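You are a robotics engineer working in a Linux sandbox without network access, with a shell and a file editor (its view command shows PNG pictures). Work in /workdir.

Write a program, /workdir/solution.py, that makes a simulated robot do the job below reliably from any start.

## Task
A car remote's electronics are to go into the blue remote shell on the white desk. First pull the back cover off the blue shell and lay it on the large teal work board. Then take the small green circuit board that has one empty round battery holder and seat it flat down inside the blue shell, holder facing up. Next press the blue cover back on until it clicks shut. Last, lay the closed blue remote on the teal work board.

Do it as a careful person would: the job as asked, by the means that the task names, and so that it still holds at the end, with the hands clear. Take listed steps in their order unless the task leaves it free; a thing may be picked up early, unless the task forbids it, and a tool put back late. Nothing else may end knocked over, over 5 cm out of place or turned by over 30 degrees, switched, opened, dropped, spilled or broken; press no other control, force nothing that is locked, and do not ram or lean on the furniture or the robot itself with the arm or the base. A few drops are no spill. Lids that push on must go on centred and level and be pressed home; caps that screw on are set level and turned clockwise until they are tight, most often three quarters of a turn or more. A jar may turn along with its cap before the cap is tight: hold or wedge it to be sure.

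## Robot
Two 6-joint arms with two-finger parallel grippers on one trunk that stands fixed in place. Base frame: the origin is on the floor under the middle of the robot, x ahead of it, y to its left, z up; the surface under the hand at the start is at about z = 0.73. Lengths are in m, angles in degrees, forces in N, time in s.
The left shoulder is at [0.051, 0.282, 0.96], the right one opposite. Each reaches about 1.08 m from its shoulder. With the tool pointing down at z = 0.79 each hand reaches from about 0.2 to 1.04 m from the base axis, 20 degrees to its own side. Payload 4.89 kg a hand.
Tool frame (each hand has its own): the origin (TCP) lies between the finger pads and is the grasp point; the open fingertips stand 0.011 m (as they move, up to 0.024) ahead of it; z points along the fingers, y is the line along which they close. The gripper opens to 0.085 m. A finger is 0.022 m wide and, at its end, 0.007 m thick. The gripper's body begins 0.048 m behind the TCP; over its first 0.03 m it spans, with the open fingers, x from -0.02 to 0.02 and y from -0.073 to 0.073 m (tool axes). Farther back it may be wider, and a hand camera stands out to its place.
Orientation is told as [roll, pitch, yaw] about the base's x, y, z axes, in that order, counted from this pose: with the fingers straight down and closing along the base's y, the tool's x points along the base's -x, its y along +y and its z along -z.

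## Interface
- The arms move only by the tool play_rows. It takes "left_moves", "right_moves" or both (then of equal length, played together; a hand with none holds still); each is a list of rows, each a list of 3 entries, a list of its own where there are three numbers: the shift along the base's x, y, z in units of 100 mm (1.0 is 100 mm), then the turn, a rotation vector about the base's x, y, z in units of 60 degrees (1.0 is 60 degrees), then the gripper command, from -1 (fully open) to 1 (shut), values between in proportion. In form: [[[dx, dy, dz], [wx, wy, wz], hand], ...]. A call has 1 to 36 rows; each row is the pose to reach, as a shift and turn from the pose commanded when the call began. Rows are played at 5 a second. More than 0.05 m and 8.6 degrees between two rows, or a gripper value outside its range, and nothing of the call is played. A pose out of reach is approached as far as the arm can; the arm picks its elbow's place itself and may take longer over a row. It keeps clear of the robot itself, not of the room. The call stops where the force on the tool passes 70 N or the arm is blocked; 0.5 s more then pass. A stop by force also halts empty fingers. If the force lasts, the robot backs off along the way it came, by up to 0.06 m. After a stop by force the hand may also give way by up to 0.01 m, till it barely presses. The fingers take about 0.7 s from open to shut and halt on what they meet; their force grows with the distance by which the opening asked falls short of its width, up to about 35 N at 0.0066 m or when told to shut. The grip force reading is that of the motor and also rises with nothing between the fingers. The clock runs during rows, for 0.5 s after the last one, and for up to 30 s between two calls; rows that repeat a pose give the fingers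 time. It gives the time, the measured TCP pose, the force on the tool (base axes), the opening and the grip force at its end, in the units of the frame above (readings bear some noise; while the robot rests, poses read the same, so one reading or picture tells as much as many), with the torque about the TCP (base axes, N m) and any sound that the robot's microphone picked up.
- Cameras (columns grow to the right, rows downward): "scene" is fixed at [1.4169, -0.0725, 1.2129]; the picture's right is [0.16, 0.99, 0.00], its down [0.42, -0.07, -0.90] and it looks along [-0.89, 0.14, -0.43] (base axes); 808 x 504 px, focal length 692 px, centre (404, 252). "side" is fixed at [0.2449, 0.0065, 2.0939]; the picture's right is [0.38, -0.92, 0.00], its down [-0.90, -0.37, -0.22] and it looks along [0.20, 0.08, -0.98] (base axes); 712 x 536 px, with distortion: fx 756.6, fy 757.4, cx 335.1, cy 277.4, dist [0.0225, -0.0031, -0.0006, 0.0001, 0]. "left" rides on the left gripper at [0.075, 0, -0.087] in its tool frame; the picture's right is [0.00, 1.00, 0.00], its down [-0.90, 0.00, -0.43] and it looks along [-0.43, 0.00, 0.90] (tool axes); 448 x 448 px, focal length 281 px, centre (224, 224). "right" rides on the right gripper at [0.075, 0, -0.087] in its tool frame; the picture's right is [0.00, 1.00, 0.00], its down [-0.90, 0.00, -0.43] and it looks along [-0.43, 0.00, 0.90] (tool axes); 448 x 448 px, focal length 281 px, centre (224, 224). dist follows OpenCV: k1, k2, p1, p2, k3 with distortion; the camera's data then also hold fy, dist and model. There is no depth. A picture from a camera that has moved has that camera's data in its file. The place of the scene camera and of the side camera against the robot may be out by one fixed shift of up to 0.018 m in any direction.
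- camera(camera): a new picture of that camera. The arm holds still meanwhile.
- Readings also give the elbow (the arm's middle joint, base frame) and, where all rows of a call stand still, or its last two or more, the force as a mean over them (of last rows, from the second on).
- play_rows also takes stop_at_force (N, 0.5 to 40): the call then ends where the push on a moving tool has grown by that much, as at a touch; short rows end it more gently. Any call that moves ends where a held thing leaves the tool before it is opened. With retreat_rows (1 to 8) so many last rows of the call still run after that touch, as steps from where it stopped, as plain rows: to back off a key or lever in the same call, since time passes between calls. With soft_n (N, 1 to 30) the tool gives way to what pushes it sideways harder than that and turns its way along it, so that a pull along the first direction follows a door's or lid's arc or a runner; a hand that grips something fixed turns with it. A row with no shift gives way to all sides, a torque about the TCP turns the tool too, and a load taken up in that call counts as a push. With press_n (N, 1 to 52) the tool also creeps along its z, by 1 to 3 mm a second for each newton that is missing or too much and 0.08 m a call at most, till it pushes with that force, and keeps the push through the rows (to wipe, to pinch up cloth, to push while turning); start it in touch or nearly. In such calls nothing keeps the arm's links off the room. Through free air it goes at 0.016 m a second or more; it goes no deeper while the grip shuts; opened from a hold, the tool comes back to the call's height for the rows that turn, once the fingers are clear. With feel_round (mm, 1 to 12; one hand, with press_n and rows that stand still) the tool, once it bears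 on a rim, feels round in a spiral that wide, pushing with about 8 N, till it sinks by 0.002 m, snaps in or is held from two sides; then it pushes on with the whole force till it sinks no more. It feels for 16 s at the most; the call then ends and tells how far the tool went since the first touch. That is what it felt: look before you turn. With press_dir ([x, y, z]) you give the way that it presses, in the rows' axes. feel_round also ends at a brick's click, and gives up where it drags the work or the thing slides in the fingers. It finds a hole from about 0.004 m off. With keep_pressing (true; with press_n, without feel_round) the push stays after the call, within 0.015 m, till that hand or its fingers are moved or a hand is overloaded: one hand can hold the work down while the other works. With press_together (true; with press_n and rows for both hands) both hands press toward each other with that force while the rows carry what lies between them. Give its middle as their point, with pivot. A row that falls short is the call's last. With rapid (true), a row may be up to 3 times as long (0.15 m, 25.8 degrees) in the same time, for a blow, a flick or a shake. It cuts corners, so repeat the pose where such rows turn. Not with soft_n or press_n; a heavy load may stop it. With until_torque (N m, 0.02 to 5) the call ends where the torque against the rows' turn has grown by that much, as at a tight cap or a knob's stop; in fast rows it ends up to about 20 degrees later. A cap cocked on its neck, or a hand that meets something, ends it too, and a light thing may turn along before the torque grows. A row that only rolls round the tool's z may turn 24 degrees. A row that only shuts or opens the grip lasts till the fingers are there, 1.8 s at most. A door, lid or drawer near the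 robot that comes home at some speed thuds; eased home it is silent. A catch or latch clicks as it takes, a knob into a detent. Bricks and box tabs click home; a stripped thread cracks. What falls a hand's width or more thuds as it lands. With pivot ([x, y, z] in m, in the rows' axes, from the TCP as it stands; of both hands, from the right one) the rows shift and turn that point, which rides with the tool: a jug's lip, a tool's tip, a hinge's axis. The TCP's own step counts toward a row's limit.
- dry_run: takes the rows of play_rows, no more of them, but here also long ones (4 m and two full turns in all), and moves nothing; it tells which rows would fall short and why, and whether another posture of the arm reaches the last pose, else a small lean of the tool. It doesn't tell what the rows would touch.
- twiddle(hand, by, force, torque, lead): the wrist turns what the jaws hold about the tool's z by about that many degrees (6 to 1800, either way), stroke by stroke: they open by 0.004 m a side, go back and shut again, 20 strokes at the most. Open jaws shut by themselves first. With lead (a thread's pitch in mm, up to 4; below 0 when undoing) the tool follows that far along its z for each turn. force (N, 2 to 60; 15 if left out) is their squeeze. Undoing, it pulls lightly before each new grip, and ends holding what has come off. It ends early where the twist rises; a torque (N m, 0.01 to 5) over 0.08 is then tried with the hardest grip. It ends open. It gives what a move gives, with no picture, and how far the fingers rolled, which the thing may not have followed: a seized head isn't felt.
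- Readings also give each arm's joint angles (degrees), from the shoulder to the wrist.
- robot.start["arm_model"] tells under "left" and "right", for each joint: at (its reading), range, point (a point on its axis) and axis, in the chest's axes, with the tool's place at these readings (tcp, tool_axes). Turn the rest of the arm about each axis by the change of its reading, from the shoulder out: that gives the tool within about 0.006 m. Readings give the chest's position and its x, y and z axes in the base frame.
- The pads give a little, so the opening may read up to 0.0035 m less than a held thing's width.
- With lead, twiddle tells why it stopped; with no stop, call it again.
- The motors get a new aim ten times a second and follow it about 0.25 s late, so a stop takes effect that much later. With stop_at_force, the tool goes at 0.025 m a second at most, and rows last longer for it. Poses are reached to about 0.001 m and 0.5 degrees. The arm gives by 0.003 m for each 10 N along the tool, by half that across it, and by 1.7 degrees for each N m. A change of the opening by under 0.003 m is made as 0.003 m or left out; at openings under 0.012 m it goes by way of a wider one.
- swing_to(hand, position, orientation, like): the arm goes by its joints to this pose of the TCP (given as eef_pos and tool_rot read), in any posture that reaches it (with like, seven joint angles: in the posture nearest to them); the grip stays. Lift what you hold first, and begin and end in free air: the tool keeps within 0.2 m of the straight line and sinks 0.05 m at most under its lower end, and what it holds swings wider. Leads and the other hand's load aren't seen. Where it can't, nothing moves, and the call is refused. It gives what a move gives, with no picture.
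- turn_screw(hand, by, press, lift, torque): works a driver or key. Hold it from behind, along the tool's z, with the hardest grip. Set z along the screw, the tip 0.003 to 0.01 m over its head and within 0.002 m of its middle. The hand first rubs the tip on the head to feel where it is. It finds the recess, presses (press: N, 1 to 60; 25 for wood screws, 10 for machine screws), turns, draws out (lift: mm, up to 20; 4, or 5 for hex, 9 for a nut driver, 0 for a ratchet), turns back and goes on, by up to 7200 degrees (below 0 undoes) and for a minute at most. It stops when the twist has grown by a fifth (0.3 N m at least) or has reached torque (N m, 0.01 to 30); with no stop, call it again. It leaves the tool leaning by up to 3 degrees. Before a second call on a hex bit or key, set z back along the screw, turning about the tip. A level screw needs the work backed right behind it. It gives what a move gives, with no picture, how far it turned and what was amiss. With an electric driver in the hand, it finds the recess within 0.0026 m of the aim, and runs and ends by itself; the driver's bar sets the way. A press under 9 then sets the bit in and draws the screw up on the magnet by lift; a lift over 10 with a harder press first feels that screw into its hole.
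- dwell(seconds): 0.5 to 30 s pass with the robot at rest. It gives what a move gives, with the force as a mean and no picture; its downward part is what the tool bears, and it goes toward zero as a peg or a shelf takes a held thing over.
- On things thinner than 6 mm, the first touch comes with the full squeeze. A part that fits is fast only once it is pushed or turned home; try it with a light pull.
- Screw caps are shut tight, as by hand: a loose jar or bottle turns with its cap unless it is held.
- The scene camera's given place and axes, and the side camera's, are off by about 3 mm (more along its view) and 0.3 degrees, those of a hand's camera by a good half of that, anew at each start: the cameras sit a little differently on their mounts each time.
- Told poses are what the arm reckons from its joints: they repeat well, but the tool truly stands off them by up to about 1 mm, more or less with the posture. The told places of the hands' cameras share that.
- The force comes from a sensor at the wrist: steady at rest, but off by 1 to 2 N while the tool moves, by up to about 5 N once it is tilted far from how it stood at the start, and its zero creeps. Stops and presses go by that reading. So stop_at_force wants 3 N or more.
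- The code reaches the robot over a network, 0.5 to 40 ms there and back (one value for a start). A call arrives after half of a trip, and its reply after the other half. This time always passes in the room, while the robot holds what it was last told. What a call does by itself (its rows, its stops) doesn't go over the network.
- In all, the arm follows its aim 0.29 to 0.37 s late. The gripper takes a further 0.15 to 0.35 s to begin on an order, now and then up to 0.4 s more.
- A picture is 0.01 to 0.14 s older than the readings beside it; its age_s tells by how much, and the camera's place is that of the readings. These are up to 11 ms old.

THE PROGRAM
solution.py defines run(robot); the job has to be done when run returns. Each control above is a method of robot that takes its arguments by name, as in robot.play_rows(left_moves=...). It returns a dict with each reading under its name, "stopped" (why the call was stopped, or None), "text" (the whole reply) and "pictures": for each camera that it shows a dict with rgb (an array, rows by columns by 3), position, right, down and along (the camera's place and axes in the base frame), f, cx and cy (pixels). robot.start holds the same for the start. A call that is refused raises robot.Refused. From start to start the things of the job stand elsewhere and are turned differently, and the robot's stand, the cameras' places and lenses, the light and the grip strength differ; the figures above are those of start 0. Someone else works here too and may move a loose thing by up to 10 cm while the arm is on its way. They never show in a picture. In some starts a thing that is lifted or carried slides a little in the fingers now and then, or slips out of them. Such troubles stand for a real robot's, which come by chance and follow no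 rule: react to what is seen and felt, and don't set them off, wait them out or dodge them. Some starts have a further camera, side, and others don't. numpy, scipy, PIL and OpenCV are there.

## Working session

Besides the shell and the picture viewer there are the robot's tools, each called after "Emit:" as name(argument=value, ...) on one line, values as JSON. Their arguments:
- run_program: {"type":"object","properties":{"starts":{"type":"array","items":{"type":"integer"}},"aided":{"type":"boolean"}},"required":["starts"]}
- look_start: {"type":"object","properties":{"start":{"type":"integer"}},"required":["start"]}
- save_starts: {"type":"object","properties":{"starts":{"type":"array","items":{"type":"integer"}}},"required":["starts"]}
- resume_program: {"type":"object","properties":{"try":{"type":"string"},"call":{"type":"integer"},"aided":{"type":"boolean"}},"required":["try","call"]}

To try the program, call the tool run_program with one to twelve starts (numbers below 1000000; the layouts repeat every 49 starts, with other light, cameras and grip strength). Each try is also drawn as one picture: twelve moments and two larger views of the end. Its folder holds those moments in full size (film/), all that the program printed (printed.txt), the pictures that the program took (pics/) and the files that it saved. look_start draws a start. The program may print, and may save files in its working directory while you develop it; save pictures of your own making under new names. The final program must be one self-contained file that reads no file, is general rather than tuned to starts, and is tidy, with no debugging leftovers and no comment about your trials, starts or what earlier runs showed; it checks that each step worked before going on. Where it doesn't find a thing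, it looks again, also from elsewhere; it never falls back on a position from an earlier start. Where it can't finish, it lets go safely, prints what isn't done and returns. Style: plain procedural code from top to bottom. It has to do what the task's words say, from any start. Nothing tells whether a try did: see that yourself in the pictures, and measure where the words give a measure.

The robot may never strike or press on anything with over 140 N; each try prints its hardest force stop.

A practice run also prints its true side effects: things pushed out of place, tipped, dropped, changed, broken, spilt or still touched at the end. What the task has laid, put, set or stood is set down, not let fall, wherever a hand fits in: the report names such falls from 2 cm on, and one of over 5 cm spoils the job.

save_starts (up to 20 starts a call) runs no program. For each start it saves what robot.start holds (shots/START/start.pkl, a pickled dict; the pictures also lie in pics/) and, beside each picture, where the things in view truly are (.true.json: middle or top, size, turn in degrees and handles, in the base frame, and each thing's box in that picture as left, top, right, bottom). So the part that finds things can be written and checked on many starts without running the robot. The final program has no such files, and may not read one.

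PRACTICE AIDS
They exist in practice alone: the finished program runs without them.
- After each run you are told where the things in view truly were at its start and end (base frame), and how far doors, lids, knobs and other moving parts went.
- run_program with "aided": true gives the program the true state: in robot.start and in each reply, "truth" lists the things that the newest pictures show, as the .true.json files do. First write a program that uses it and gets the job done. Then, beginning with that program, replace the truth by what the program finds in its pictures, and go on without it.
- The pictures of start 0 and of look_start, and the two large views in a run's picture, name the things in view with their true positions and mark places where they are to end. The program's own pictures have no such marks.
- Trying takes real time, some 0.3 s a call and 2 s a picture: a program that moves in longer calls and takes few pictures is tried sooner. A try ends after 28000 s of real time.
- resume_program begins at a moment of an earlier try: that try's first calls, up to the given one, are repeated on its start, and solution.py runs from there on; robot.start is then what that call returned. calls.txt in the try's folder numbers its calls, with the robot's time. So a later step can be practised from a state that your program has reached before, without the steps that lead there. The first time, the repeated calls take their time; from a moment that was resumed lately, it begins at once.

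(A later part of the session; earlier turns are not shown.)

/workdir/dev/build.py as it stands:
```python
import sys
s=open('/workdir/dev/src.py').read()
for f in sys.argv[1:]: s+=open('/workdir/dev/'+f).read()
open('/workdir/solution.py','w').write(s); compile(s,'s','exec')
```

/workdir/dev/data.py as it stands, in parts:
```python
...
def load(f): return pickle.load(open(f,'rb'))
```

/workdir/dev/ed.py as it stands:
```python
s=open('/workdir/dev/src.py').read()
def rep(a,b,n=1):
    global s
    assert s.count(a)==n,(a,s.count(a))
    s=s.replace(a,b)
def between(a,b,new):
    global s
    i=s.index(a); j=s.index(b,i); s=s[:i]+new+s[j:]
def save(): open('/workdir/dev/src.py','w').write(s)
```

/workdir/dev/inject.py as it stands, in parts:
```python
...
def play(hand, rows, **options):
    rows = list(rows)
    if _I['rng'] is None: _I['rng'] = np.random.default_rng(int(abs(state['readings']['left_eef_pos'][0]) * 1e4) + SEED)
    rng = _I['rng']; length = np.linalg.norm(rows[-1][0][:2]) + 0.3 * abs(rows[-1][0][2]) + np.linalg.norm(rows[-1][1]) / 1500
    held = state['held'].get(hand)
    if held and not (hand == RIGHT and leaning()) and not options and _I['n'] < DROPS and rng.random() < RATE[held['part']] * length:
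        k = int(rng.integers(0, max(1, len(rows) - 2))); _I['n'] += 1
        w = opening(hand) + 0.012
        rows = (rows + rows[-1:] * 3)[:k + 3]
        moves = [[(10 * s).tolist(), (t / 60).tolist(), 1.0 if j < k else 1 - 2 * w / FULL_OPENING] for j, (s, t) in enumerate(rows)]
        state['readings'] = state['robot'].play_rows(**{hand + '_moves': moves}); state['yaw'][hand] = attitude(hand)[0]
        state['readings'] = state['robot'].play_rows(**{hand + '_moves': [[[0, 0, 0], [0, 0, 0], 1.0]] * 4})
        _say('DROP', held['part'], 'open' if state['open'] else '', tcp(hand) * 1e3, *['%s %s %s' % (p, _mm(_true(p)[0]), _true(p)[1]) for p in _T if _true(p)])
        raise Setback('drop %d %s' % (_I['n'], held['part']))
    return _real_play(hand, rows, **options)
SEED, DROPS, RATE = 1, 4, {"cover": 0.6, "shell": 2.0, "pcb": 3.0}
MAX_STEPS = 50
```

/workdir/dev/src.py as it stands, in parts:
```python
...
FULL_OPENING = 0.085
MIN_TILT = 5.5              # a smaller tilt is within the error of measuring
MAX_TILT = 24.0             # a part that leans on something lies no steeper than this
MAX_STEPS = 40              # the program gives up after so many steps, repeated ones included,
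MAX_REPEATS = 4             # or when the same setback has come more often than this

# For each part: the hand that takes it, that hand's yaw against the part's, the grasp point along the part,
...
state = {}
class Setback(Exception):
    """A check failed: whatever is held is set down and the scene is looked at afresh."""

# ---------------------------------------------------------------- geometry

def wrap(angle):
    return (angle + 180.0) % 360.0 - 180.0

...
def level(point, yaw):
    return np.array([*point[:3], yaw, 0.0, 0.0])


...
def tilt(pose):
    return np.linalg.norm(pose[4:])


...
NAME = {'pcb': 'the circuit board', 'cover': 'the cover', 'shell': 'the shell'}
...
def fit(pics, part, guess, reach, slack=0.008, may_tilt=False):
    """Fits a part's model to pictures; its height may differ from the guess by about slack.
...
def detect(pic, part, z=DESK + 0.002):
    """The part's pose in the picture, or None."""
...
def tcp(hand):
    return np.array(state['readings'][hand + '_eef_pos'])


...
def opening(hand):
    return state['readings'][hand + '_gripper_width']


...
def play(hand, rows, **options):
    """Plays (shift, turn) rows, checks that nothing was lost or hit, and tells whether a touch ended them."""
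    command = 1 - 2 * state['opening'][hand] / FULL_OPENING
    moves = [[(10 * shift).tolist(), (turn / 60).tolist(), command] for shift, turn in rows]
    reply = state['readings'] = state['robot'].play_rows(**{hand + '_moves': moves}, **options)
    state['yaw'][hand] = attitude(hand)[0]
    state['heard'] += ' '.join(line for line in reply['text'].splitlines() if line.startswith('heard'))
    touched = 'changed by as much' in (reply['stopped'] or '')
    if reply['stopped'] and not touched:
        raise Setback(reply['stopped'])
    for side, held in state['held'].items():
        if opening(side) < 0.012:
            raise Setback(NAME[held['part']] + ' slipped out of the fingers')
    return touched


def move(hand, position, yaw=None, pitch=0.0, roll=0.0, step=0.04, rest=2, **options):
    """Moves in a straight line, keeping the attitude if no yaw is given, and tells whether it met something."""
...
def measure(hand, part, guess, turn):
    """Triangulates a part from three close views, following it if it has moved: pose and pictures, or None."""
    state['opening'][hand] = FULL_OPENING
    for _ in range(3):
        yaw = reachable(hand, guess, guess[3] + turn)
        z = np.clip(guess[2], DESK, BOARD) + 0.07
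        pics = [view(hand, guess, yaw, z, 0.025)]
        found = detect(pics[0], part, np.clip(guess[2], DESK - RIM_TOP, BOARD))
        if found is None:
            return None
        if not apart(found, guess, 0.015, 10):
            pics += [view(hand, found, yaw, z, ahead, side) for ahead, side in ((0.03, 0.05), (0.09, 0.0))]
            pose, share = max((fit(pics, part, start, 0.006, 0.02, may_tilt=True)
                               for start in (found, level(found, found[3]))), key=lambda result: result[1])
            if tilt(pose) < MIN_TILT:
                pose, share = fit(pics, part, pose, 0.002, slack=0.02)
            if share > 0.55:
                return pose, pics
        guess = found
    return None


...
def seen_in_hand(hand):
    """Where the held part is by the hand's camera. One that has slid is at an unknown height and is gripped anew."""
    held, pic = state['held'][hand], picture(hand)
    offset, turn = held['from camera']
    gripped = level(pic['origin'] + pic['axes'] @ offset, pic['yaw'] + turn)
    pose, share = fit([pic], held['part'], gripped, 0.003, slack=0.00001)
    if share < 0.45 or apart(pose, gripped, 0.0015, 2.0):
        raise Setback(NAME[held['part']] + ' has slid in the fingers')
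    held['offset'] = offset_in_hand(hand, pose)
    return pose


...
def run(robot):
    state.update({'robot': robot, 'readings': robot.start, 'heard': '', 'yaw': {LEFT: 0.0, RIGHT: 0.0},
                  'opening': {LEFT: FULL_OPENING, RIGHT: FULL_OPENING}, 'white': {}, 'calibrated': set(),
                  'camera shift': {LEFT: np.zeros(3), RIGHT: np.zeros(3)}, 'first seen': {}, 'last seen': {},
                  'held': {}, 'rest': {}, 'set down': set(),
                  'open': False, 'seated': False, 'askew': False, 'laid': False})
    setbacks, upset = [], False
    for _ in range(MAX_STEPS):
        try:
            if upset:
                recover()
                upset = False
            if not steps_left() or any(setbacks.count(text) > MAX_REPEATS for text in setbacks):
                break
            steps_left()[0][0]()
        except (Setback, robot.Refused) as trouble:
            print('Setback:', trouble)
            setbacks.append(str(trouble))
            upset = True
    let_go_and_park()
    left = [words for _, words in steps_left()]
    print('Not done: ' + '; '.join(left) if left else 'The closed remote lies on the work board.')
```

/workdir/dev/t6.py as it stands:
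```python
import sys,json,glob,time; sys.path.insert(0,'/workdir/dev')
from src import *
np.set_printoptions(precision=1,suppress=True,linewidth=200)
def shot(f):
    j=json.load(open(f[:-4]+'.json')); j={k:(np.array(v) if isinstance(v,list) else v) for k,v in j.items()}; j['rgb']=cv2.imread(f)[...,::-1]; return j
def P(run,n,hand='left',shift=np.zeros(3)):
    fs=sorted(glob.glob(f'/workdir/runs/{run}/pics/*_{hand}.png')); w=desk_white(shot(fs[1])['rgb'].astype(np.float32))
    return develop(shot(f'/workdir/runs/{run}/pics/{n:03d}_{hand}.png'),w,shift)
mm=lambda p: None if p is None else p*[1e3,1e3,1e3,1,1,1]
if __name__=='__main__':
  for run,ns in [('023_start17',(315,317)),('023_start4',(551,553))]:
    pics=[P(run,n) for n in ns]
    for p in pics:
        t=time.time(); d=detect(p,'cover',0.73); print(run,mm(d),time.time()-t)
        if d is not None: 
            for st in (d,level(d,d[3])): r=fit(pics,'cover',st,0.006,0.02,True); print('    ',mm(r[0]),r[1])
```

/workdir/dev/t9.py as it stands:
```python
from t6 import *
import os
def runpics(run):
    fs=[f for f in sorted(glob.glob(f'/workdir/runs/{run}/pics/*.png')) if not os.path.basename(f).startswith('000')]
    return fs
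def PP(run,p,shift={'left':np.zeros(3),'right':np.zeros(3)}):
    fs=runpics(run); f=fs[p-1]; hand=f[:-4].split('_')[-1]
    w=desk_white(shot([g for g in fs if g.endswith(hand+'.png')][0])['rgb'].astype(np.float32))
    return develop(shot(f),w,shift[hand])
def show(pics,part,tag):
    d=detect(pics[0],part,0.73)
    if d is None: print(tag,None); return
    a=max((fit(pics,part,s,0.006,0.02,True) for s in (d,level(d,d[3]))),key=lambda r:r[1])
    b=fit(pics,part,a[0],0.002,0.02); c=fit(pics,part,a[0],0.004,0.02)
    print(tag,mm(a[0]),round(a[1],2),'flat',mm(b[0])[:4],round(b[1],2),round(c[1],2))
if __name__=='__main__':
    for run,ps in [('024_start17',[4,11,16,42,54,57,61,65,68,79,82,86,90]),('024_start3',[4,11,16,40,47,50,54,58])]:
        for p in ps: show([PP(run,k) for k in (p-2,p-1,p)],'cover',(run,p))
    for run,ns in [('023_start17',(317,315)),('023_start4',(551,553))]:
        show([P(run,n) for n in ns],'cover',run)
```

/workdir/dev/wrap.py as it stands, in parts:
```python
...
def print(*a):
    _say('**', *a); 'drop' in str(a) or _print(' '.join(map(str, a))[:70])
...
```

Emit:
run_program(starts=[5,12,30,31,32,33,34,35,36,38], aided=true)

```text
start 5: the program ran to its end; ended at 498 s after 328 calls; force stops 0; side effects: none; picture: runs/029_start5/film.png
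truly, at the start (base frame, m): new remote shell middle [0.587, -0.09, 0.735], turned -180.0 degrees; work board middle [0.578, 0.199, 0.736], turned 14.0 degrees; grey remote's circuit board middle [0.517, -0.178, 0.732], turned -91.0 degrees; blue remote's front shell top [0.58, -0.09, 0.736], turned -180.0 degrees; cell tester button middle [0.671, -0.365, 0.755], slid to -0.0 (shut 0.0, open 0.002); cell tester middle [0.665, -0.365, 0.742], turned -90.0 degrees; signal tester button middle [0.686, -0.275, 0.755], slid to -0.0 (shut 0.0, open 0.002); signal tester middle [0.68, -0.275, 0.741], turned -90.0 degrees; coin cell middle [0.542, -0.375, 0.736], turned -90.0 degrees; coin cell middle [0.539, -0.345, 0.736], turned -90.0 degrees; coin cell middle [0.542, -0.315, 0.736], turned -90.0 degrees; cell tray middle [0.54, -0.345, 0.733], turned 90.0 degrees; remote shell middle [0.607, -0.469, 0.741], turned 176.0 degrees; used cell pot middle [0.772, -0.39, 0.753], turned -90.0 degrees; remote shell middle [0.693, -0.469, 0.741], turned 3.0 degrees; thin coin cell middle [0.772, -0.378, 0.735], turned -90.0 degrees
truly, at the end (base frame, m): new remote shell middle [0.543, 0.09, 0.747], turned -179.0 degrees; work board middle [0.578, 0.199, 0.736], turned 14.0 degrees; grey remote's circuit board middle [0.537, 0.09, 0.75], turned -180.0 degrees; blue remote's front shell top [0.536, 0.09, 0.748], turned -179.0 degrees; small plastic bag middle [0.558, 0.298, 0.744]; open plastic bag middle [0.548, 0.411, 0.783]; small plastic bag middle [0.563, 0.215, 0.744]; coin cell middle [0.542, -0.375, 0.736], turned -90.0 degrees; coin cell middle [0.539, -0.345, 0.736], turned -90.0 degrees; cell tray middle [0.54, -0.345, 0.733], turned 90.0 degrees; remote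 shell middle [0.607, -0.469, 0.741], turned 176.0 degrees; coin cell middle [0.542, -0.315, 0.736], turned -90.0 degrees; remote shell middle [0.607, -0.527, 0.741], turned 1.0 degrees; spares box latch middle [0.558, -0.585, 0.757], turned to -0.0 degrees (shut 0.0, open 80.0); cell tester button middle [0.671, -0.365, 0.755], slid to -0.0 (shut 0.0, open 0.002); remote back cover middle [0.536, 0.09, 0.754], turned -180.0 degrees
truly, parts that move: cell tester button slides from 0 (shut) to 2 (open) mm: -0 at the start, -0 to -0 on the way, -0 at the end; signal tester button slides from 0 (shut) to 2 (open) mm: -0 at the start, -0 to -0 on the way, -0 at the end; spares box latch turns from 0 (shut) to 80 (open) degrees: -0 at the start, -0 to -0 on the way, -0 at the end; spares box lid turns from 0 (shut) to 175 (open) degrees: -0 at the start, -0 to -0 on the way, -0 at the end; grey remote cell clip slides from 0 (shut) to 3 (open) mm: -0 at the start, -0 to -0 on the way, -0 at the end
Setback: stopped in row 12 (right hand): the held thing left the tool;
Setback: stopped in row 5 (right hand): the held thing left the tool; 
Setback: stopped in row 4 (right hand): the held thing left the tool; 
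Setback: stopped in row 4 (right hand): the held thing left the tool; 
Setback: stopped in row 5 (right hand): the held thing left the tool; 
The closed remote lies on the work board.

start 12: the program ran to its end; ended at 305 s after 202 calls; force stops 0; side effects: none; picture: runs/029_start12/film.png
truly, at the start (base frame, m): new remote shell middle [0.587, -0.14, 0.735], turned -180.0 degrees; work board middle [0.631, 0.082, 0.736], turned 177.0 degrees; grey remote's circuit board middle [0.567, -0.197, 0.732], turned 164.0 degrees; blue remote's front shell top [0.58, -0.14, 0.736], turned -180.0 degrees; cell tester button middle [0.671, -0.415, 0.755], slid to -0.0 (shut 0.0, open 0.002); cell tester middle [0.665, -0.415, 0.742], turned -90.0 degrees; coin cell middle [0.542, -0.425, 0.736], turned -90.0 degrees; coin cell middle [0.539, -0.395, 0.736], turned -90.0 degrees; cell tray middle [0.54, -0.395, 0.733], turned 90.0 degrees; coin cell middle [0.542, -0.365, 0.736], turned -90.0 degrees; remote shell middle [0.607, -0.519, 0.741], turned 176.0 degrees; signal tester button middle [0.686, -0.325, 0.755], slid to -0.0 (shut 0.0, open 0.002); signal tester middle [0.68, -0.325, 0.741], turned -90.0 degrees; remote shell middle [0.693, -0.519, 0.741], turned 3.0 degrees; remote shell middle [0.607, -0.577, 0.741], turned 1.0 degrees; used cell pot middle [0.772, -0.44, 0.753], turned -90.0 degrees
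truly, at the end (base frame, m): new remote shell middle [0.587, -0.01, 0.747], turned -180.0 degrees; work board middle [0.631, 0.082, 0.736], turned 177.0 degrees; grey remote's circuit board middle [0.58, -0.01, 0.75], turned -180.0 degrees; blue remote's front shell top [0.58, -0.01, 0.748], turned -180.0 degrees; open plastic bag middle [0.55, 0.355, 0.777]; small plastic bag middle [0.558, 0.248, 0.744]; coin cell middle [0.542, -0.425, 0.736], turned -90.0 degrees; coin cell middle [0.539, -0.395, 0.736], turned -90.0 degrees; cell tray middle [0.54, -0.395, 0.733], turned 90.0 degrees; coin cell middle [0.542, -0.365, 0.736], turned -90.0 degrees; small plastic bag middle [0.563, 0.165, 0.744]; remote shell middle [0.607, -0.519, 0.741], turned 176.0 degrees; cell tester button middle [0.671, -0.415, 0.755], slid to -0.0 (shut 0.0, open 0.002); cell tester middle [0.665, -0.415, 0.742], turned -90.0 degrees; remote shell middle [0.607, -0.577, 0.741], turned 1.0 degrees; signal tester button middle [0.686, -0.325, 0.755], slid to -0.0 (shut 0.0, open 0.002)
truly, parts that move: cell tester button slides from 0 (shut) to 2 (open) mm: -0 at the start, -0 to -0 on the way, -0 at the end; signal tester button slides from 0 (shut) to 2 (open) mm: -0 at the start, -0 to -0 on the way, -0 at the end; spares box latch turns from 0 (shut) to 80 (open) degrees: -0 at the start, -0 to -0 on the way, -0 at the end; grey remote cell clip slides from 0 (shut) to 3 (open) mm: -0 at the start, -0 to -0 on the way, -0 at the end
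The closed remote lies on the work board.

start 30: the program ran to its end; ended at 313 s after 208 calls; force stops 0; side effects: none; picture: runs/029_start30/film.png
truly, at the start (base frame, m): new remote shell middle [0.537, -0.14, 0.735], turned -180.0 degrees; work board middle [0.583, 0.152, 0.736], turned 87.0 degrees; grey remote's circuit board middle [0.553, -0.23, 0.732], turned 104.0 degrees; blue remote's front shell top [0.53, -0.14, 0.736], turned -180.0 degrees; signal tester button middle [0.636, -0.325, 0.755], slid to -0.0 (shut 0.0, open 0.002); used cell pot middle [0.722, -0.44, 0.753], turned -90.0 degrees; cell tester button middle [0.621, -0.415, 0.755], slid to -0.0 (shut 0.0, open 0.002); signal tester middle [0.63, -0.325, 0.741], turned -90.0 degrees; thin coin cell middle [0.722, -0.428, 0.735], turned -90.0 degrees; small plastic bag middle [0.513, 0.165, 0.744]; thin coin cell middle [0.722, -0.452, 0.735], turned -90.0 degrees; cell tester middle [0.615, -0.415, 0.742], turned -90.0 degrees; small plastic bag middle [0.508, 0.248, 0.744]; plastic job tag middle [0.679, -0.218, 0.731], turned -87.0 degrees; plastic job tag middle [0.632, -0.23, 0.731], turned -94.0 degrees; remote shell middle [0.643, -0.519, 0.741], turned 3.0 degrees
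truly, at the end (base frame, m): new remote shell middle [0.548, 0.003, 0.747], turned -179.0 degrees; work board middle [0.583, 0.152, 0.736], turned 87.0 degrees; grey remote's circuit board middle [0.541, 0.003, 0.75], turned -180.0 degrees; blue remote's front shell top [0.541, 0.003, 0.748], turned -179.0 degrees; open plastic bag middle [0.5, 0.355, 0.789]; small plastic bag middle [0.508, 0.248, 0.744]; coin cell middle [0.492, -0.425, 0.736], turned -90.0 degrees; coin cell middle [0.489, -0.395, 0.736], turned -90.0 degrees; cell tray middle [0.49, -0.395, 0.733], turned 90.0 degrees; coin cell middle [0.492, -0.365, 0.736], turned -90.0 degrees; cell tester button middle [0.621, -0.415, 0.755], slid to -0.0 (shut 0.0, open 0.002); small plastic bag middle [0.513, 0.165, 0.744]; remote shell middle [0.557, -0.519, 0.741], turned 176.0 degrees; cell tester middle [0.615, -0.415, 0.742], turned -90.0 degrees; signal tester button middle [0.636, -0.325, 0.755], slid to -0.0 (shut 0.0, open 0.002); bag of spare parts middle [0.703, 0.328, 0.771]
truly, parts that move: signal tester button slides from 0 (shut) to 2 (open) mm: -0 at the start, -0 to -0 on the way, -0 at the end; cell tester button slides from 0 (shut) to 2 (open) mm: -0 at the start, -0 to -0 on the way, -0 at the end; grey remote cell clip slides from 0 (shut) to 3 (open) mm: -0 at the start, -0 to -0 on the way, -0 at the end
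The closed remote lies on the work board.

start 31: the program ran to its end; ended at 392 s after 268 calls; force stops 0; side effects: none; picture: runs/029_start31/film.png
truly, at the start (base frame, m): new remote shell middle [0.637, -0.09, 0.735], turned -180.0 degrees; work board middle [0.678, 0.246, 0.736], turned -111.0 degrees; grey remote's circuit board middle [0.545, -0.089, 0.732], turned 122.0 degrees; blue remote's front shell top [0.63, -0.09, 0.736], turned -180.0 degrees; open plastic bag middle [0.6, 0.405, 0.789]; cell tester button middle [0.721, -0.365, 0.755], slid to -0.0 (shut 0.0, open 0.002); signal tester button middle [0.736, -0.275, 0.755], slid to -0.0 (shut 0.0, open 0.002); small plastic bag middle [0.608, 0.298, 0.744]; cell tester middle [0.715, -0.365, 0.742], turned -90.0 degrees; signal tester middle [0.73, -0.275, 0.741], turned -90.0 degrees; bag of spare parts middle [0.8, 0.378, 0.772]; coin cell middle [0.592, -0.315, 0.736], turned -90.0 degrees; small plastic bag middle [0.613, 0.215, 0.744]; coin cell middle [0.589, -0.345, 0.736], turned -90.0 degrees; cell tray middle [0.59, -0.345, 0.733], turned 90.0 degrees; coin cell middle [0.592, -0.375, 0.736], turned -90.0 degrees
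truly, at the end (base frame, m): new remote shell middle [0.694, 0.083, 0.747], turned 180.0 degrees; work board middle [0.678, 0.246, 0.736], turned -111.0 degrees; grey remote's circuit board middle [0.688, 0.083, 0.75], turned -179.0 degrees; blue remote's front shell top [0.688, 0.083, 0.748], turned 180.0 degrees; open plastic bag middle [0.6, 0.405, 0.789]; small plastic bag middle [0.608, 0.298, 0.744]; small plastic bag middle [0.613, 0.215, 0.744]; coin cell middle [0.592, -0.375, 0.736], turned -90.0 degrees; coin cell middle [0.589, -0.345, 0.736], turned -90.0 degrees; cell tray middle [0.59, -0.345, 0.733], turned 90.0 degrees; coin cell middle [0.592, -0.315, 0.736], turned -90.0 degrees; remote shell middle [0.657, -0.469, 0.741], turned 176.0 degrees; spares box latch middle [0.608, -0.585, 0.757], turned to -0.0 degrees (shut 0.0, open 80.0); remote shell middle [0.657, -0.527, 0.741], turned 1.0 degrees; cell tester button middle [0.721, -0.365, 0.755], slid to -0.0 (shut 0.0, open 0.002); cell tester middle [0.715, -0.365, 0.742], turned -90.0 degrees
truly, parts that move: cell tester button slides from 0 (shut) to 2 (open) mm: -0 at the start, -0 to -0 on the way, -0 at the end; signal tester button slides from 0 (shut) to 2 (open) mm: -0 at the start, -0 to -0 on the way, -0 at the end; spares box latch turns from 0 (shut) to 80 (open) degrees: -0 at the start, -0 to -0 on the way, -0 at the end; grey remote cell clip slides from 0 (shut) to 3 (open) mm: -0 at the start, -0 to -0 on the way, -0 at the end
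Setback: stopped in row 6 (left hand): the held thing left the tool; t
Setback: stopped in row 5 (right hand): the held thing left the tool; 
The closed remote lies on the work board.

start 32: the program ran to its end; ended at 412 s after 268 calls; force stops 0; side effects: none; picture: runs/029_start32/film.png
truly, at the start (base frame, m): new remote shell middle [0.587, -0.14, 0.735], turned -180.0 degrees; work board middle [0.494, 0.193, 0.736], turned 107.0 degrees; grey remote's circuit board middle [0.557, -0.226, 0.732], turned -64.0 degrees; blue remote's front shell top [0.58, -0.14, 0.736], turned -180.0 degrees; small plastic bag middle [0.563, 0.165, 0.744]; coin cell middle [0.542, -0.365, 0.736], turned -90.0 degrees; coin cell middle [0.539, -0.395, 0.736], turned -90.0 degrees; cell tray middle [0.54, -0.395, 0.733], turned 90.0 degrees; coin cell middle [0.542, -0.425, 0.736], turned -90.0 degrees; cell tester button middle [0.671, -0.415, 0.755], slid to -0.0 (shut 0.0, open 0.002); signal tester button middle [0.686, -0.325, 0.755], slid to -0.0 (shut 0.0, open 0.002); small plastic bag middle [0.558, 0.248, 0.744]; cell tester middle [0.665, -0.415, 0.742], turned -90.0 degrees; signal tester middle [0.68, -0.325, 0.741], turned -90.0 degrees; open plastic bag middle [0.55, 0.355, 0.789]; remote shell middle [0.607, -0.519, 0.741], turned 176.0 degrees
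truly, at the end (base frame, m): new remote shell middle [0.533, 0.046, 0.747], turned -180.0 degrees; work board middle [0.494, 0.193, 0.736], turned 107.0 degrees; grey remote's circuit board middle [0.526, 0.047, 0.75], turned 180.0 degrees; blue remote's front shell top [0.526, 0.046, 0.748], turned -180.0 degrees; open plastic bag middle [0.55, 0.355, 0.789]; small plastic bag middle [0.558, 0.248, 0.744]; coin cell middle [0.542, -0.425, 0.736], turned -90.0 degrees; coin cell middle [0.539, -0.395, 0.736], turned -90.0 degrees; cell tray middle [0.54, -0.395, 0.733], turned 90.0 degrees; coin cell middle [0.542, -0.365, 0.736], turned -90.0 degrees; small plastic bag middle [0.563, 0.165, 0.744]; remote shell middle [0.607, -0.519, 0.741], turned 176.0 degrees; cell tester button middle [0.671, -0.415, 0.755], slid to -0.0 (shut 0.0, open 0.002); cell tester middle [0.665, -0.415, 0.742], turned -90.0 degrees; remote shell middle [0.607, -0.577, 0.741], turned 1.0 degrees; signal tester button middle [0.686, -0.325, 0.755], slid to -0.0 (shut 0.0, open 0.002)
truly, parts that move: cell tester button slides from 0 (shut) to 2 (open) mm: -0 at the start, -0 to -0 on the way, -0 at the end; signal tester button slides from 0 (shut) to 2 (open) mm: -0 at the start, -0 to -0 on the way, -0 at the end; spares box latch turns from 0 (shut) to 80 (open) degrees: -0 at the start, -0 to -0 on the way, -0 at the end; grey remote cell clip slides from 0 (shut) to 3 (open) mm: -0 at the start, -0 to -0 on the way, -0 at the end
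Setback: stopped in row 10 (right hand): the held thing left the tool;
Setback: stopped in row 7 (right hand): the held thing left the tool; 
The closed remote lies on the work board.

start 33: the program ran to its end; ended at 290 s after 199 calls; force stops 0; side effects: none; picture: runs/029_start33/film.png
truly, at the start (base frame, m): new remote shell middle [0.537, -0.09, 0.735], turned -180.0 degrees; work board middle [0.559, 0.189, 0.736], turned 14.0 degrees; grey remote's circuit board middle [0.451, -0.102, 0.732], turned 70.0 degrees; blue remote's front shell top [0.53, -0.09, 0.736], turned -180.0 degrees; small plastic bag middle [0.513, 0.215, 0.744]; small plastic bag middle [0.508, 0.298, 0.744]; signal tester button middle [0.636, -0.275, 0.755], slid to -0.0 (shut 0.0, open 0.002); coin cell middle [0.492, -0.315, 0.736], turned -90.0 degrees; remote back cover middle [0.53, -0.09, 0.742], turned -180.0 degrees; signal tester middle [0.63, -0.275, 0.741], turned -90.0 degrees; coin cell middle [0.489, -0.345, 0.736], turned -90.0 degrees; cell tray middle [0.49, -0.345, 0.733], turned 90.0 degrees; plastic job tag middle [0.632, -0.18, 0.731], turned -94.0 degrees; cell tester button middle [0.621, -0.365, 0.755], slid to -0.0 (shut 0.0, open 0.002); coin cell middle [0.492, -0.375, 0.736], turned -90.0 degrees; cell tester middle [0.615, -0.365, 0.742], turned -90.0 degrees
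truly, at the end (base frame, m): new remote shell middle [0.495, 0.073, 0.747], turned 180.0 degrees; work board middle [0.559, 0.189, 0.736], turned 14.0 degrees; grey remote's circuit board middle [0.489, 0.074, 0.75], turned 180.0 degrees; blue remote's front shell top [0.488, 0.073, 0.748], turned 180.0 degrees; small plastic bag middle [0.508, 0.298, 0.744]; open plastic bag middle [0.499, 0.409, 0.777]; small plastic bag middle [0.513, 0.215, 0.744]; coin cell middle [0.492, -0.375, 0.736], turned -90.0 degrees; remote shell middle [0.557, -0.469, 0.741], turned 176.0 degrees; coin cell middle [0.489, -0.345, 0.736], turned -90.0 degrees; cell tray middle [0.49, -0.345, 0.733], turned 90.0 degrees; cell tester button middle [0.621, -0.365, 0.755], slid to -0.0 (shut 0.0, open 0.002); coin cell middle [0.492, -0.315, 0.736], turned -90.0 degrees; remote shell middle [0.557, -0.527, 0.741], turned 1.0 degrees; cell tester middle [0.615, -0.365, 0.742], turned -90.0 degrees; spares box latch middle [0.507, -0.585, 0.757], turned to -0.0 degrees (shut 0.0, open 80.0)
truly, parts that move: signal tester button slides from 0 (shut) to 2 (open) mm: -0 at the start, -0 to -0 on the way, -0 at the end; cell tester button slides from 0 (shut) to 2 (open) mm: -0 at the start, -0 to -0 on the way, -0 at the end; spares box latch turns from 0 (shut) to 80 (open) degrees: -0 at the start, -0 to -0 on the way, -0 at the end; spares box lid turns from 0 (shut) to 175 (open) degrees: -0 at the start, -0 to -0 on the way, -0 at the end; grey remote cell clip slides from 0 (shut) to 3 (open) mm: -0 at the start, -0 to -0 on the way, -0 at the end
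The closed remote lies on the work board.

start 34: the program ran to its end; ended at 315 s after 209 calls; force stops 0; side effects: none; picture: runs/029_start34/film.png
truly, at the start (base frame, m): new remote shell middle [0.587, -0.09, 0.735], turned -180.0 degrees; work board middle [0.549, 0.151, 0.736], turned 3.0 degrees; grey remote's circuit board middle [0.541, -0.241, 0.732], turned -21.0 degrees; blue remote's front shell top [0.58, -0.09, 0.736], turned -180.0 degrees; cell tester button middle [0.671, -0.365, 0.755], slid to -0.0 (shut 0.0, open 0.002); cell tester middle [0.665, -0.365, 0.742], turned -90.0 degrees; remote shell middle [0.607, -0.469, 0.741], turned 176.0 degrees; remote shell middle [0.693, -0.469, 0.741], turned 3.0 degrees; signal tester button middle [0.686, -0.275, 0.755], slid to -0.0 (shut 0.0, open 0.002); coin cell middle [0.542, -0.375, 0.736], turned -90.0 degrees; small plastic bag middle [0.563, 0.215, 0.744]; coin cell middle [0.539, -0.345, 0.736], turned -90.0 degrees; used cell pot middle [0.772, -0.39, 0.753], turned -90.0 degrees; cell tray middle [0.54, -0.345, 0.733], turned 90.0 degrees; remote shell middle [0.607, -0.527, 0.741], turned 1.0 degrees; signal tester middle [0.68, -0.275, 0.741], turned -90.0 degrees
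truly, at the end (base frame, m): new remote shell middle [0.586, 0.056, 0.747], turned -179.0 degrees; work board middle [0.549, 0.151, 0.736], turned 3.0 degrees; grey remote's circuit board middle [0.58, 0.056, 0.75], turned -180.0 degrees; blue remote's front shell top [0.579, 0.056, 0.748], turned -179.0 degrees; small plastic bag middle [0.558, 0.298, 0.744]; open plastic bag middle [0.55, 0.405, 0.777]; small plastic bag middle [0.563, 0.215, 0.744]; coin cell middle [0.542, -0.375, 0.736], turned -90.0 degrees; coin cell middle [0.539, -0.345, 0.736], turned -90.0 degrees; cell tray middle [0.54, -0.345, 0.733], turned 90.0 degrees; remote shell middle [0.607, -0.469, 0.741], turned 176.0 degrees; coin cell middle [0.542, -0.315, 0.736], turned -90.0 degrees; remote shell middle [0.607, -0.527, 0.741], turned 1.0 degrees; spares box latch middle [0.557, -0.585, 0.757], turned to -0.0 degrees (shut 0.0, open 80.0); cell tester button middle [0.671, -0.365, 0.755], slid to -0.0 (shut 0.0, open 0.002); cell tester middle [0.665, -0.365, 0.742], turned -90.0 degrees
truly, parts that move: cell tester button slides from 0 (shut) to 2 (open) mm: -0 at the start, -0 to -0 on the way, -0 at the end; signal tester button slides from 0 (shut) to 2 (open) mm: -0 at the start, -0 to -0 on the way, -0 at the end; spares box latch turns from 0 (shut) to 80 (open) degrees: -0 at the start, -0 to -0 on the way, -0 at the end; spares box lid turns from 0 (shut) to 175 (open) degrees: -0 at the start, -0 to -0 on the way, -0 at the end; grey remote cell clip slides from 0 (shut) to 3 (open) mm: -0 at the start, -0 to -0 on the way, -0 at the end
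The closed remote lies on the work board.

start 35: the program ran to its end; ended at 304 s after 204 calls; force stops 0; side effects: none; picture: runs/029_start35/film.png
truly, at the start (base frame, m): new remote shell middle [0.637, -0.04, 0.735], turned -180.0 degrees; work board middle [0.635, 0.309, 0.736], turned 123.0 degrees; grey remote's circuit board middle [0.545, -0.128, 0.732], turned -105.0 degrees; blue remote's front shell top [0.63, -0.04, 0.736], turned -180.0 degrees; cell tester button middle [0.721, -0.315, 0.755], slid to -0.0 (shut 0.0, open 0.002); cell tester middle [0.715, -0.315, 0.742], turned -90.0 degrees; signal tester button middle [0.736, -0.225, 0.755], slid to -0.0 (shut 0.0, open 0.002); signal tester middle [0.73, -0.225, 0.741], turned -90.0 degrees; used cell pot middle [0.822, -0.34, 0.753], turned -90.0 degrees; remote shell middle [0.743, -0.419, 0.741], turned 3.0 degrees; remote shell middle [0.657, -0.419, 0.741], turned 176.0 degrees; coin cell middle [0.592, -0.325, 0.736], turned -90.0 degrees; coin cell middle [0.589, -0.295, 0.736], turned -90.0 degrees; coin cell middle [0.592, -0.265, 0.736], turned -90.0 degrees; cell tray middle [0.59, -0.295, 0.733], turned 90.0 degrees; thin coin cell middle [0.822, -0.328, 0.735], turned -90.0 degrees
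truly, at the end (base frame, m): new remote shell middle [0.642, 0.135, 0.747], turned -180.0 degrees; work board middle [0.635, 0.309, 0.736], turned 123.0 degrees; grey remote's circuit board middle [0.635, 0.135, 0.75], turned 180.0 degrees; blue remote's front shell top [0.635, 0.135, 0.748], turned -180.0 degrees; small plastic bag middle [0.613, 0.265, 0.744]; small plastic bag middle [0.608, 0.348, 0.744]; open plastic bag middle [0.6, 0.455, 0.789]; spares box latch middle [0.608, -0.535, 0.757], turned to -0.0 degrees (shut 0.0, open 80.0); coin cell middle [0.592, -0.325, 0.736], turned -90.0 degrees; remote shell middle [0.657, -0.419, 0.741], turned 176.0 degrees; coin cell middle [0.589, -0.295, 0.736], turned -90.0 degrees; remote back cover middle [0.635, 0.135, 0.754], turned -180.0 degrees; cell tray middle [0.59, -0.295, 0.733], turned 90.0 degrees; remote shell middle [0.657, -0.477, 0.741], turned 1.0 degrees; coin cell middle [0.592, -0.265, 0.736], turned -90.0 degrees; remote shell middle [0.657, -0.535, 0.741], turned -3.0 degrees
truly, parts that move: cell tester button slides from 0 (shut) to 2 (open) mm: -0 at the start, -0 to -0 on the way, -0 at the end; signal tester button slides from 0 (shut) to 2 (open) mm: -0 at the start, -0 to -0 on the way, -0 at the end; spares box latch turns from 0 (shut) to 80 (open) degrees: -0 at the start, -0 to -0 on the way, -0 at the end; spares box lid turns from 0 (shut) to 175 (open) degrees: -0 at the start, -0 to -0 on the way, -0 at the end; grey remote cell clip slides from 0 (shut) to 3 (open) mm: -0 at the start, -0 to -0 on the way, -0 at the end
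The closed remote lies on the work board.

start 36: the program ran to its end; ended at 303 s after 210 calls; force stops 0; side effects: none; picture: runs/029_start36/film.png
truly, at the start (base frame, m): new remote shell middle [0.587, -0.09, 0.735], turned -180.0 degrees; work board middle [0.505, 0.199, 0.736], turned -21.0 degrees; grey remote's circuit board middle [0.532, -0.207, 0.732], turned 162.0 degrees; blue remote's front shell top [0.58, -0.09, 0.736], turned -180.0 degrees; cell tester button middle [0.671, -0.365, 0.755], slid to -0.0 (shut 0.0, open 0.002); cell tester middle [0.665, -0.365, 0.742], turned -90.0 degrees; signal tester button middle [0.686, -0.275, 0.755], slid to -0.0 (shut 0.0, open 0.002); coin cell middle [0.542, -0.375, 0.736], turned -90.0 degrees; remote shell middle [0.607, -0.469, 0.741], turned 176.0 degrees; coin cell middle [0.539, -0.345, 0.736], turned -90.0 degrees; signal tester middle [0.68, -0.275, 0.741], turned -90.0 degrees; cell tray middle [0.54, -0.345, 0.733], turned 90.0 degrees; coin cell middle [0.542, -0.315, 0.736], turned -90.0 degrees; remote shell middle [0.693, -0.469, 0.741], turned 3.0 degrees; small plastic bag middle [0.563, 0.215, 0.744]; used cell pot middle [0.772, -0.39, 0.753], turned -90.0 degrees
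truly, at the end (base frame, m): new remote shell middle [0.616, 0.058, 0.747], turned 180.0 degrees; work board middle [0.505, 0.199, 0.736], turned -21.0 degrees; grey remote's circuit board middle [0.611, 0.058, 0.75], turned -180.0 degrees; blue remote's front shell top [0.609, 0.058, 0.748], turned 180.0 degrees; small plastic bag middle [0.558, 0.298, 0.744]; open plastic bag middle [0.55, 0.414, 0.783]; small plastic bag middle [0.563, 0.215, 0.744]; coin cell middle [0.542, -0.375, 0.736], turned -90.0 degrees; coin cell middle [0.539, -0.345, 0.736], turned -90.0 degrees; cell tray middle [0.54, -0.345, 0.733], turned 90.0 degrees; remote shell middle [0.607, -0.469, 0.741], turned 176.0 degrees; coin cell middle [0.542, -0.315, 0.736], turned -90.0 degrees; remote shell middle [0.607, -0.527, 0.741], turned 1.0 degrees; spares box latch middle [0.557, -0.585, 0.757], turned to -0.0 degrees (shut 0.0, open 80.0); cell tester button middle [0.671, -0.365, 0.755], slid to -0.0 (shut 0.0, open 0.002); cell tester middle [0.665, -0.365, 0.742], turned -90.0 degrees
truly, parts that move: cell tester button slides from 0 (shut) to 2 (open) mm: -0 at the start, -0 to -0 on the way, -0 at the end; signal tester button slides from 0 (shut) to 2 (open) mm: -0 at the start, -0 to -0 on the way, -0 at the end; spares box latch turns from 0 (shut) to 80 (open) degrees: -0 at the start, -0 to -0 on the way, -0 at the end; spares box lid turns from 0 (shut) to 175 (open) degrees: -0 at the start, -0 to -0 on the way, -0 at the end; grey remote cell clip slides from 0 (shut) to 3 (open) mm: -0 at the start, -0 to -0 on the way, -0 at the end
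The closed remote lies on the work board.

start 38: the program ran to its end; ended at 300 s after 204 calls; force stops 0; side effects: none; picture: runs/029_start38/film.png
truly, at the start (base frame, m): new remote shell middle [0.537, -0.04, 0.735], turned -180.0 degrees; work board middle [0.507, 0.324, 0.736], turned 114.0 degrees; grey remote's circuit board middle [0.487, -0.138, 0.732], turned 145.0 degrees; blue remote's front shell top [0.53, -0.04, 0.736], turned -180.0 degrees; bag of spare parts middle [0.702, 0.429, 0.764]; signal tester button middle [0.636, -0.225, 0.755], slid to -0.0 (shut 0.0, open 0.002); small plastic bag middle [0.513, 0.265, 0.744]; small plastic bag middle [0.508, 0.348, 0.744]; signal tester middle [0.63, -0.225, 0.741], turned -90.0 degrees; plastic job tag middle [0.632, -0.13, 0.731], turned -94.0 degrees; open plastic bag middle [0.5, 0.455, 0.789]; plastic job tag middle [0.679, -0.118, 0.731], turned -87.0 degrees; cell tester button middle [0.621, -0.315, 0.755], slid to -0.0 (shut 0.0, open 0.002); cell tester middle [0.615, -0.315, 0.742], turned -90.0 degrees; tape roll middle [0.892, 0.392, 0.75], turned 90.0 degrees; remote back cover middle [0.53, -0.04, 0.742], turned -180.0 degrees
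truly, at the end (base frame, m): new remote shell middle [0.487, 0.148, 0.747], turned 180.0 degrees; work board middle [0.507, 0.324, 0.736], turned 114.0 degrees; grey remote's circuit board middle [0.48, 0.148, 0.75], turned -180.0 degrees; blue remote's front shell top [0.48, 0.148, 0.748], turned 180.0 degrees; small plastic bag middle [0.513, 0.265, 0.744]; small plastic bag middle [0.508, 0.348, 0.744]; remote shell middle [0.557, -0.419, 0.741], turned 176.0 degrees; spares box latch middle [0.508, -0.535, 0.757], turned to -0.0 degrees (shut 0.0, open 80.0); remote shell middle [0.557, -0.477, 0.741], turned 1.0 degrees; open plastic bag middle [0.5, 0.455, 0.789]; coin cell middle [0.492, -0.325, 0.736], turned -90.0 degrees; remote back cover middle [0.48, 0.148, 0.754], turned 180.0 degrees; spares box lid middle [0.6, -0.535, 0.766], turned to -0.0 degrees (shut 0.0, open 175.0); remote shell middle [0.557, -0.535, 0.741], turned -3.0 degrees; coin cell middle [0.489, -0.295, 0.736], turned -90.0 degrees; cell tester button middle [0.621, -0.315, 0.755], slid to -0.0 (shut 0.0, open 0.002)
truly, parts that move: signal tester button slides from 0 (shut) to 2 (open) mm: -0 at the start, -0 to -0 on the way, -0 at the end; cell tester button slides from 0 (shut) to 2 (open) mm: -0 at the start, -0 to -0 on the way, -0 at the end; spares box latch turns from 0 (shut) to 80 (open) degrees: -0 at the start, -0 to -0 on the way, -0 at the end; spares box lid turns from 0 (shut) to 175 (open) degrees: -0 at the start, -0 to -0 on the way, -0 at the end; grey remote cell clip slides from 0 (shut) to 3 (open) mm: -0 at the start, -0 to -0 on the way, -0 at the end
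The closed remote lies on the work board.
```

```bash
cd /workdir; cat runs/029*/log.txt | grep "  slide" | tr -d '[]' | awk '{d=sqrt($4*$4+$5*$5); y=($6<0?-$6:$6); print d, y, $7}' | python3 -c "
import sys,numpy as np
a=np.loadtxt(sys.stdin); print(len(a)); print(np.sort(a[:,0])[-8:].round(2),np.sort(a[:,1])[-8:],np.sort(a[:,2])[:8])"; cat runs/029*/log.txt | grep around | tr -d '[]' | awk '{print $4,$5,$8}' | sort | tr '\n' ';'; echo; cat runs/029*/log.txt | grep -E "T\[|not meas|board 0\.[0-8]" | cut -c1-150;  grep -h -B1 -A2 "Setback" runs/029_start5/log.txt | cut -c1-120
```

```text
66
[0.32 0.36 0.36 0.36 0.4  0.4  0.41 0.5 ] [0.3 0.3 0.3 0.5 0.5 0.5 0.5 0.5] [0.71 0.72 0.75 0.76 0.76 0.76 0.77 0.77]
False 0.02 5.8;True 0.90 6.2;True 0.91 6.1;True 0.91 6.1;True 0.94 6.4;True 0.94 6.4;True 0.97 6.;True 0.98 6.3;True 0.99 5.8;True 0.99 6.;True 1.00 5.9;True 1.00 5.9;True 1.00 6.1;True 1.00 6.1;True 1.00 6.2;True 1.00 6.2;True 1.00 6.2;True 1.00 6.2;True 1.00 6.2;True 1.00 6.2;True 1.00 6.2;
230 p46 grasp pcb [560.4 -76.4 733.9 130.3] T[ 6.3 -5.4] err [0.4 0.6 4.9 0.3] tilt 8 shift [ 0.6  1.2 -0.2]
388 p83 board 0.92 cover [ 686.7   83.9  742.5 -180. ] T[-0.5 -5.9] err [-1.3  0.9  0.2  0. ] tilt 0
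163 p30 picked pcb [ 516.7 -178.8  759.3  -91.1] err [-0.3 -0.8  0.3  0.9] tilt 1 w 24.8
166 p30 ** Setback: stopped in row 12 (right hand): the held thing left the tool; the commanded pose is now the measured
188 p40 grasp pcb [ 507.  -176.9  730.1  -18.5] err [ 0.  -0.9  0.1 -0.5] tilt 0 shift [ 0.7 -1.4 -1.6]
199 p41 ** Setback: stopped in row 5 (right hand): the held thing left the tool; the commanded pose is now the measured 
221 p51 grasp pcb [ 506.7 -176.6  730.1  -16.6] err [-0.3 -0.6  0.1  0.4] tilt 0 shift [ 0.7 -1.4 -1.6]
232 p52 picked pcb [ 506.4 -177.7  759.7  -16.1] err [-0.6 -0.7  0.7  0.9] tilt 0 w 24.8
238 p52 ** Setback: stopped in row 4 (right hand): the held thing left the tool; the commanded pose is now the measured 
273 p62 grasp pcb [ 558.8 -148.5  729.7 -156.4] err [-0.2 -0.5 -0.3 -0.4] tilt 0 shift [ 0.7 -1.4 -1.6]
285 p63 picked pcb [ 558.8 -148.6  759.1 -155.9] err [-0.2 -0.6  0.1  0.1] tilt 1 w 25.2
295 p63 ** Setback: stopped in row 4 (right hand): the held thing left the tool; the commanded pose is now the measured 
330 p73 grasp pcb [ 556.  -146.   730.2 -147.7] err [-0.  -1.   0.2  0.3] tilt 0 shift [ 0.7 -1.4 -1.6]
341 p74 picked pcb [ 555.8 -146.1  759.7 -147.7] err [-0.2 -1.1  0.7 -2.7] tilt 1 w 24.8
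--
357 p77   slide [ 0.2  0.  -0. ] 0.79
358 p77 ** Setback: stopped in row 5 (right hand): the held thing left the tool; the commanded pose is now the measured 
378 p81 around True 0.94 [ 0.6 -0.2  6.4  1.6] z 736.5 [0. 0.] 0
391 p84 grasp cover [537.7  93.  733.5 179.5] err [-0.3  0.   0.2 -0.5] tilt 0 shift [ 1.9 -2.3 -2.5]
```

```bash
cd /workdir/dev; export OMP_NUM_THREADS=1; cat > t15.py <<'E'
from t9 import *
for run in sys.argv[1:]:
    fs=runpics(run); J=[json.load(open(f[:-4]+'.json')) for f in fs]; line=run[4:]+':'
    for i in range(len(fs)-2):
        if not all(f.endswith('left.png') for f in fs[i:i+3]): continue
        a,b,c=[np.array(j['position']) for j in J[i:i+3]]
        if not(0.035<np.linalg.norm(a-b)<0.066 and 0.074<np.linalg.norm(b-c)<0.082 and a[2]<0.91): continue
        pics=[PP(run,k+1) for k in (i,i+1,i+2)]; d=detect(pics[0],'cover',0.73)
        if d is None: continue
        t=max((fit(pics,'cover',s,0.006,0.02,True) for s in (d,level(d,d[3]))),key=lambda r:r[1]); f=fit(pics,'cover',t[0],0.002,0.02)
        if tilt(t[0])>3.5 or t[1]-f[1]>0.1 or f[1]<0.65: line+=' p%d(t%.1f %.2f %.2f)'%(i+3,tilt(t[0]),t[1],f[1])
        else: line+='.'
    print(line,flush=True)
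E
cd ../runs; A=$(ls -d 029* 026_start10); B=$(ls -d 027*); cd ../dev; python3 t15.py $A > /tmp/a.txt & python3 t15.py $B > /tmp/b.txt; wait; cat /tmp/a.txt /tmp/b.txt
```

```text
start10:. p8(t3.9 0.90 0.76)... p22(t5.0 0.04 0.03).. p90(t17.9 0.93 0.21) p94(t18.0 0.91 0.21) p99(t16.9 0.91 0.34) p103(t16.9 0.89 0.26) p108(t15.9 0.94 0.42) p112(t16.3 0.91 0.23) p117(t14.9 0.75 0.47) p121(t13.6 0.72 0.45)........
start12:. p8(t4.5 0.79 0.72) p11(t3.2 0.91 0.79) p16(t3.8 0.88 0.81). p42(t0.5 0.01 0.01)....
start30:...... p55(t2.7 0.89 0.76) p59(t3.7 0.89 0.78) p63(t2.7 0.84 0.74)
start31:.. p11(t4.1 0.84 0.82) p16(t3.4 0.82 0.71). p22(t5.6 0.04 0.02).... p79(t2.9 0.76 0.64) p83(t5.9 0.79 0.55)
start32:.........
start33:.........
start34:.........
start35:. p8(t3.7 0.83 0.78).... p52(t2.5 0.85 0.74)..
start36:. p8(t3.5 0.83 0.78)..... p58(t3.8 0.84 0.72) p62(t3.9 0.63 0.66)
start38:.........
start5:.. p11(t1.7 0.85 0.73)......
start68:. p8(t4.6 0.90 0.76).......
start69: p4(t4.3 0.83 0.78). p11(t4.3 0.88 0.80) p18(t16.7 0.70 0.24) p22(t15.5 0.73 0.21) p24(t13.9 0.00 0.00)..... p69(t3.4 0.92 0.80)
start71:.. p11(t4.0 0.85 0.71).................
start72:. p8(t3.9 0.88 0.76)..... p56(t3.6 0.85 0.80).
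start73:... p13(t4.3 0.01 0.04).... p57(t4.7 0.91 0.66) p61(t3.5 0.89 0.79)
start74:. p8(t3.9 0.91 0.81).........
start75:. p8(t6.2 0.82 0.73).......
start76:. p8(t3.6 0.83 0.73).......
start77:. p8(t3.5 0.83 0.74). p13(t4.6 0.03 0.01)...... p79(t3.1 0.96 0.78). p86(t3.6 0.83 0.66) p90(t2.9 0.88 0.75)
start78:...... p52(t2.2 0.88 0.75)..
```

```bash
cd /workdir/dev; cat > e1.py <<'E'
from ed import *
rep('''            if tilt(pose) < MIN_TILT:
                pose, share = fit(pics, part, pose, 0.002, slack=0.02)
            if share > 0.55:
                return pose, pics
''','''            if share > 0.55:
                return pose if tilt(pose) > MIN_TILT else fit(pics, part, pose, 0.002, slack=0.02)[0], pics
''')
rep("MIN_TILT = 5.5              #","MIN_TILT = 8.0              #")
rep('''MAX_STEPS = 40              # the program gives up after so many steps, repeated ones included,
MAX_REPEATS = 4             # or when the same setback has come more often than this
''','''MAX_STEPS = 50              # the program gives up after so many steps, repeated ones included,
MAX_REPEATS = 5             # or when the same setback, other than a slip, has come more often than this
''')
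rep('''

# ---------------------------------------------------------------- geometry
''','''

class Slip(Setback):
    """A part has slid in the fingers or out of them."""


# ---------------------------------------------------------------- geometry
''')
rep('''    if reply['stopped'] and not touched:
        raise Setback(reply['stopped'])
    for side, held in state['held'].items():
        if opening(side) < 0.012:
            raise Setback(NAME[held['part']] + ' slipped out of the fingers')
    return touched
''','''    for side, held in state['held'].items():
        if opening(side) < 0.012 or f'({side} hand): the held thing left' in (reply['stopped'] or ''):
            raise Slip(NAME[held['part']] + ' slipped out of the fingers')
    if reply['stopped'] and not touched:
        raise Setback(reply['stopped'])
    return touched
''')
rep("raise Setback(NAME[held['part']] + ' has slid in the fingers')","raise Slip(NAME[held['part']] + ' has slid in the fingers')")
rep('''            setbacks.append(str(trouble))
''','''            if not isinstance(trouble, Slip):
                setbacks.append(str(trouble))
''')
save()
E
python3 e1.py; sed -i 's/^SEED, DROPS, RATE = .*/SEED, DROPS, RATE = 2, 5, {"cover": 1.0, "shell": 2.0, "pcb": 2.0}/; s/^MAX_STEPS = 50//' inject.py
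python3 - <<'E'
s=open('/workdir/dev/inject.py').read()
s=s.replace("RATE[held['part']] * length:","RATE[held['part']] * length + near:").replace("    held = state['held'].get(hand)\n","    held = state['held'].get(hand)\n    sh = state['last seen'].get('shell'); near = 0.12 if held and sh is not None and np.linalg.norm((tcp(hand) - sh[:3])[:2]) < 0.07 else 0\n")
open('/workdir/dev/inject.py','w').write(s)
E
python3 build.py wrap.py inject.py
```

```text
(no output)
```

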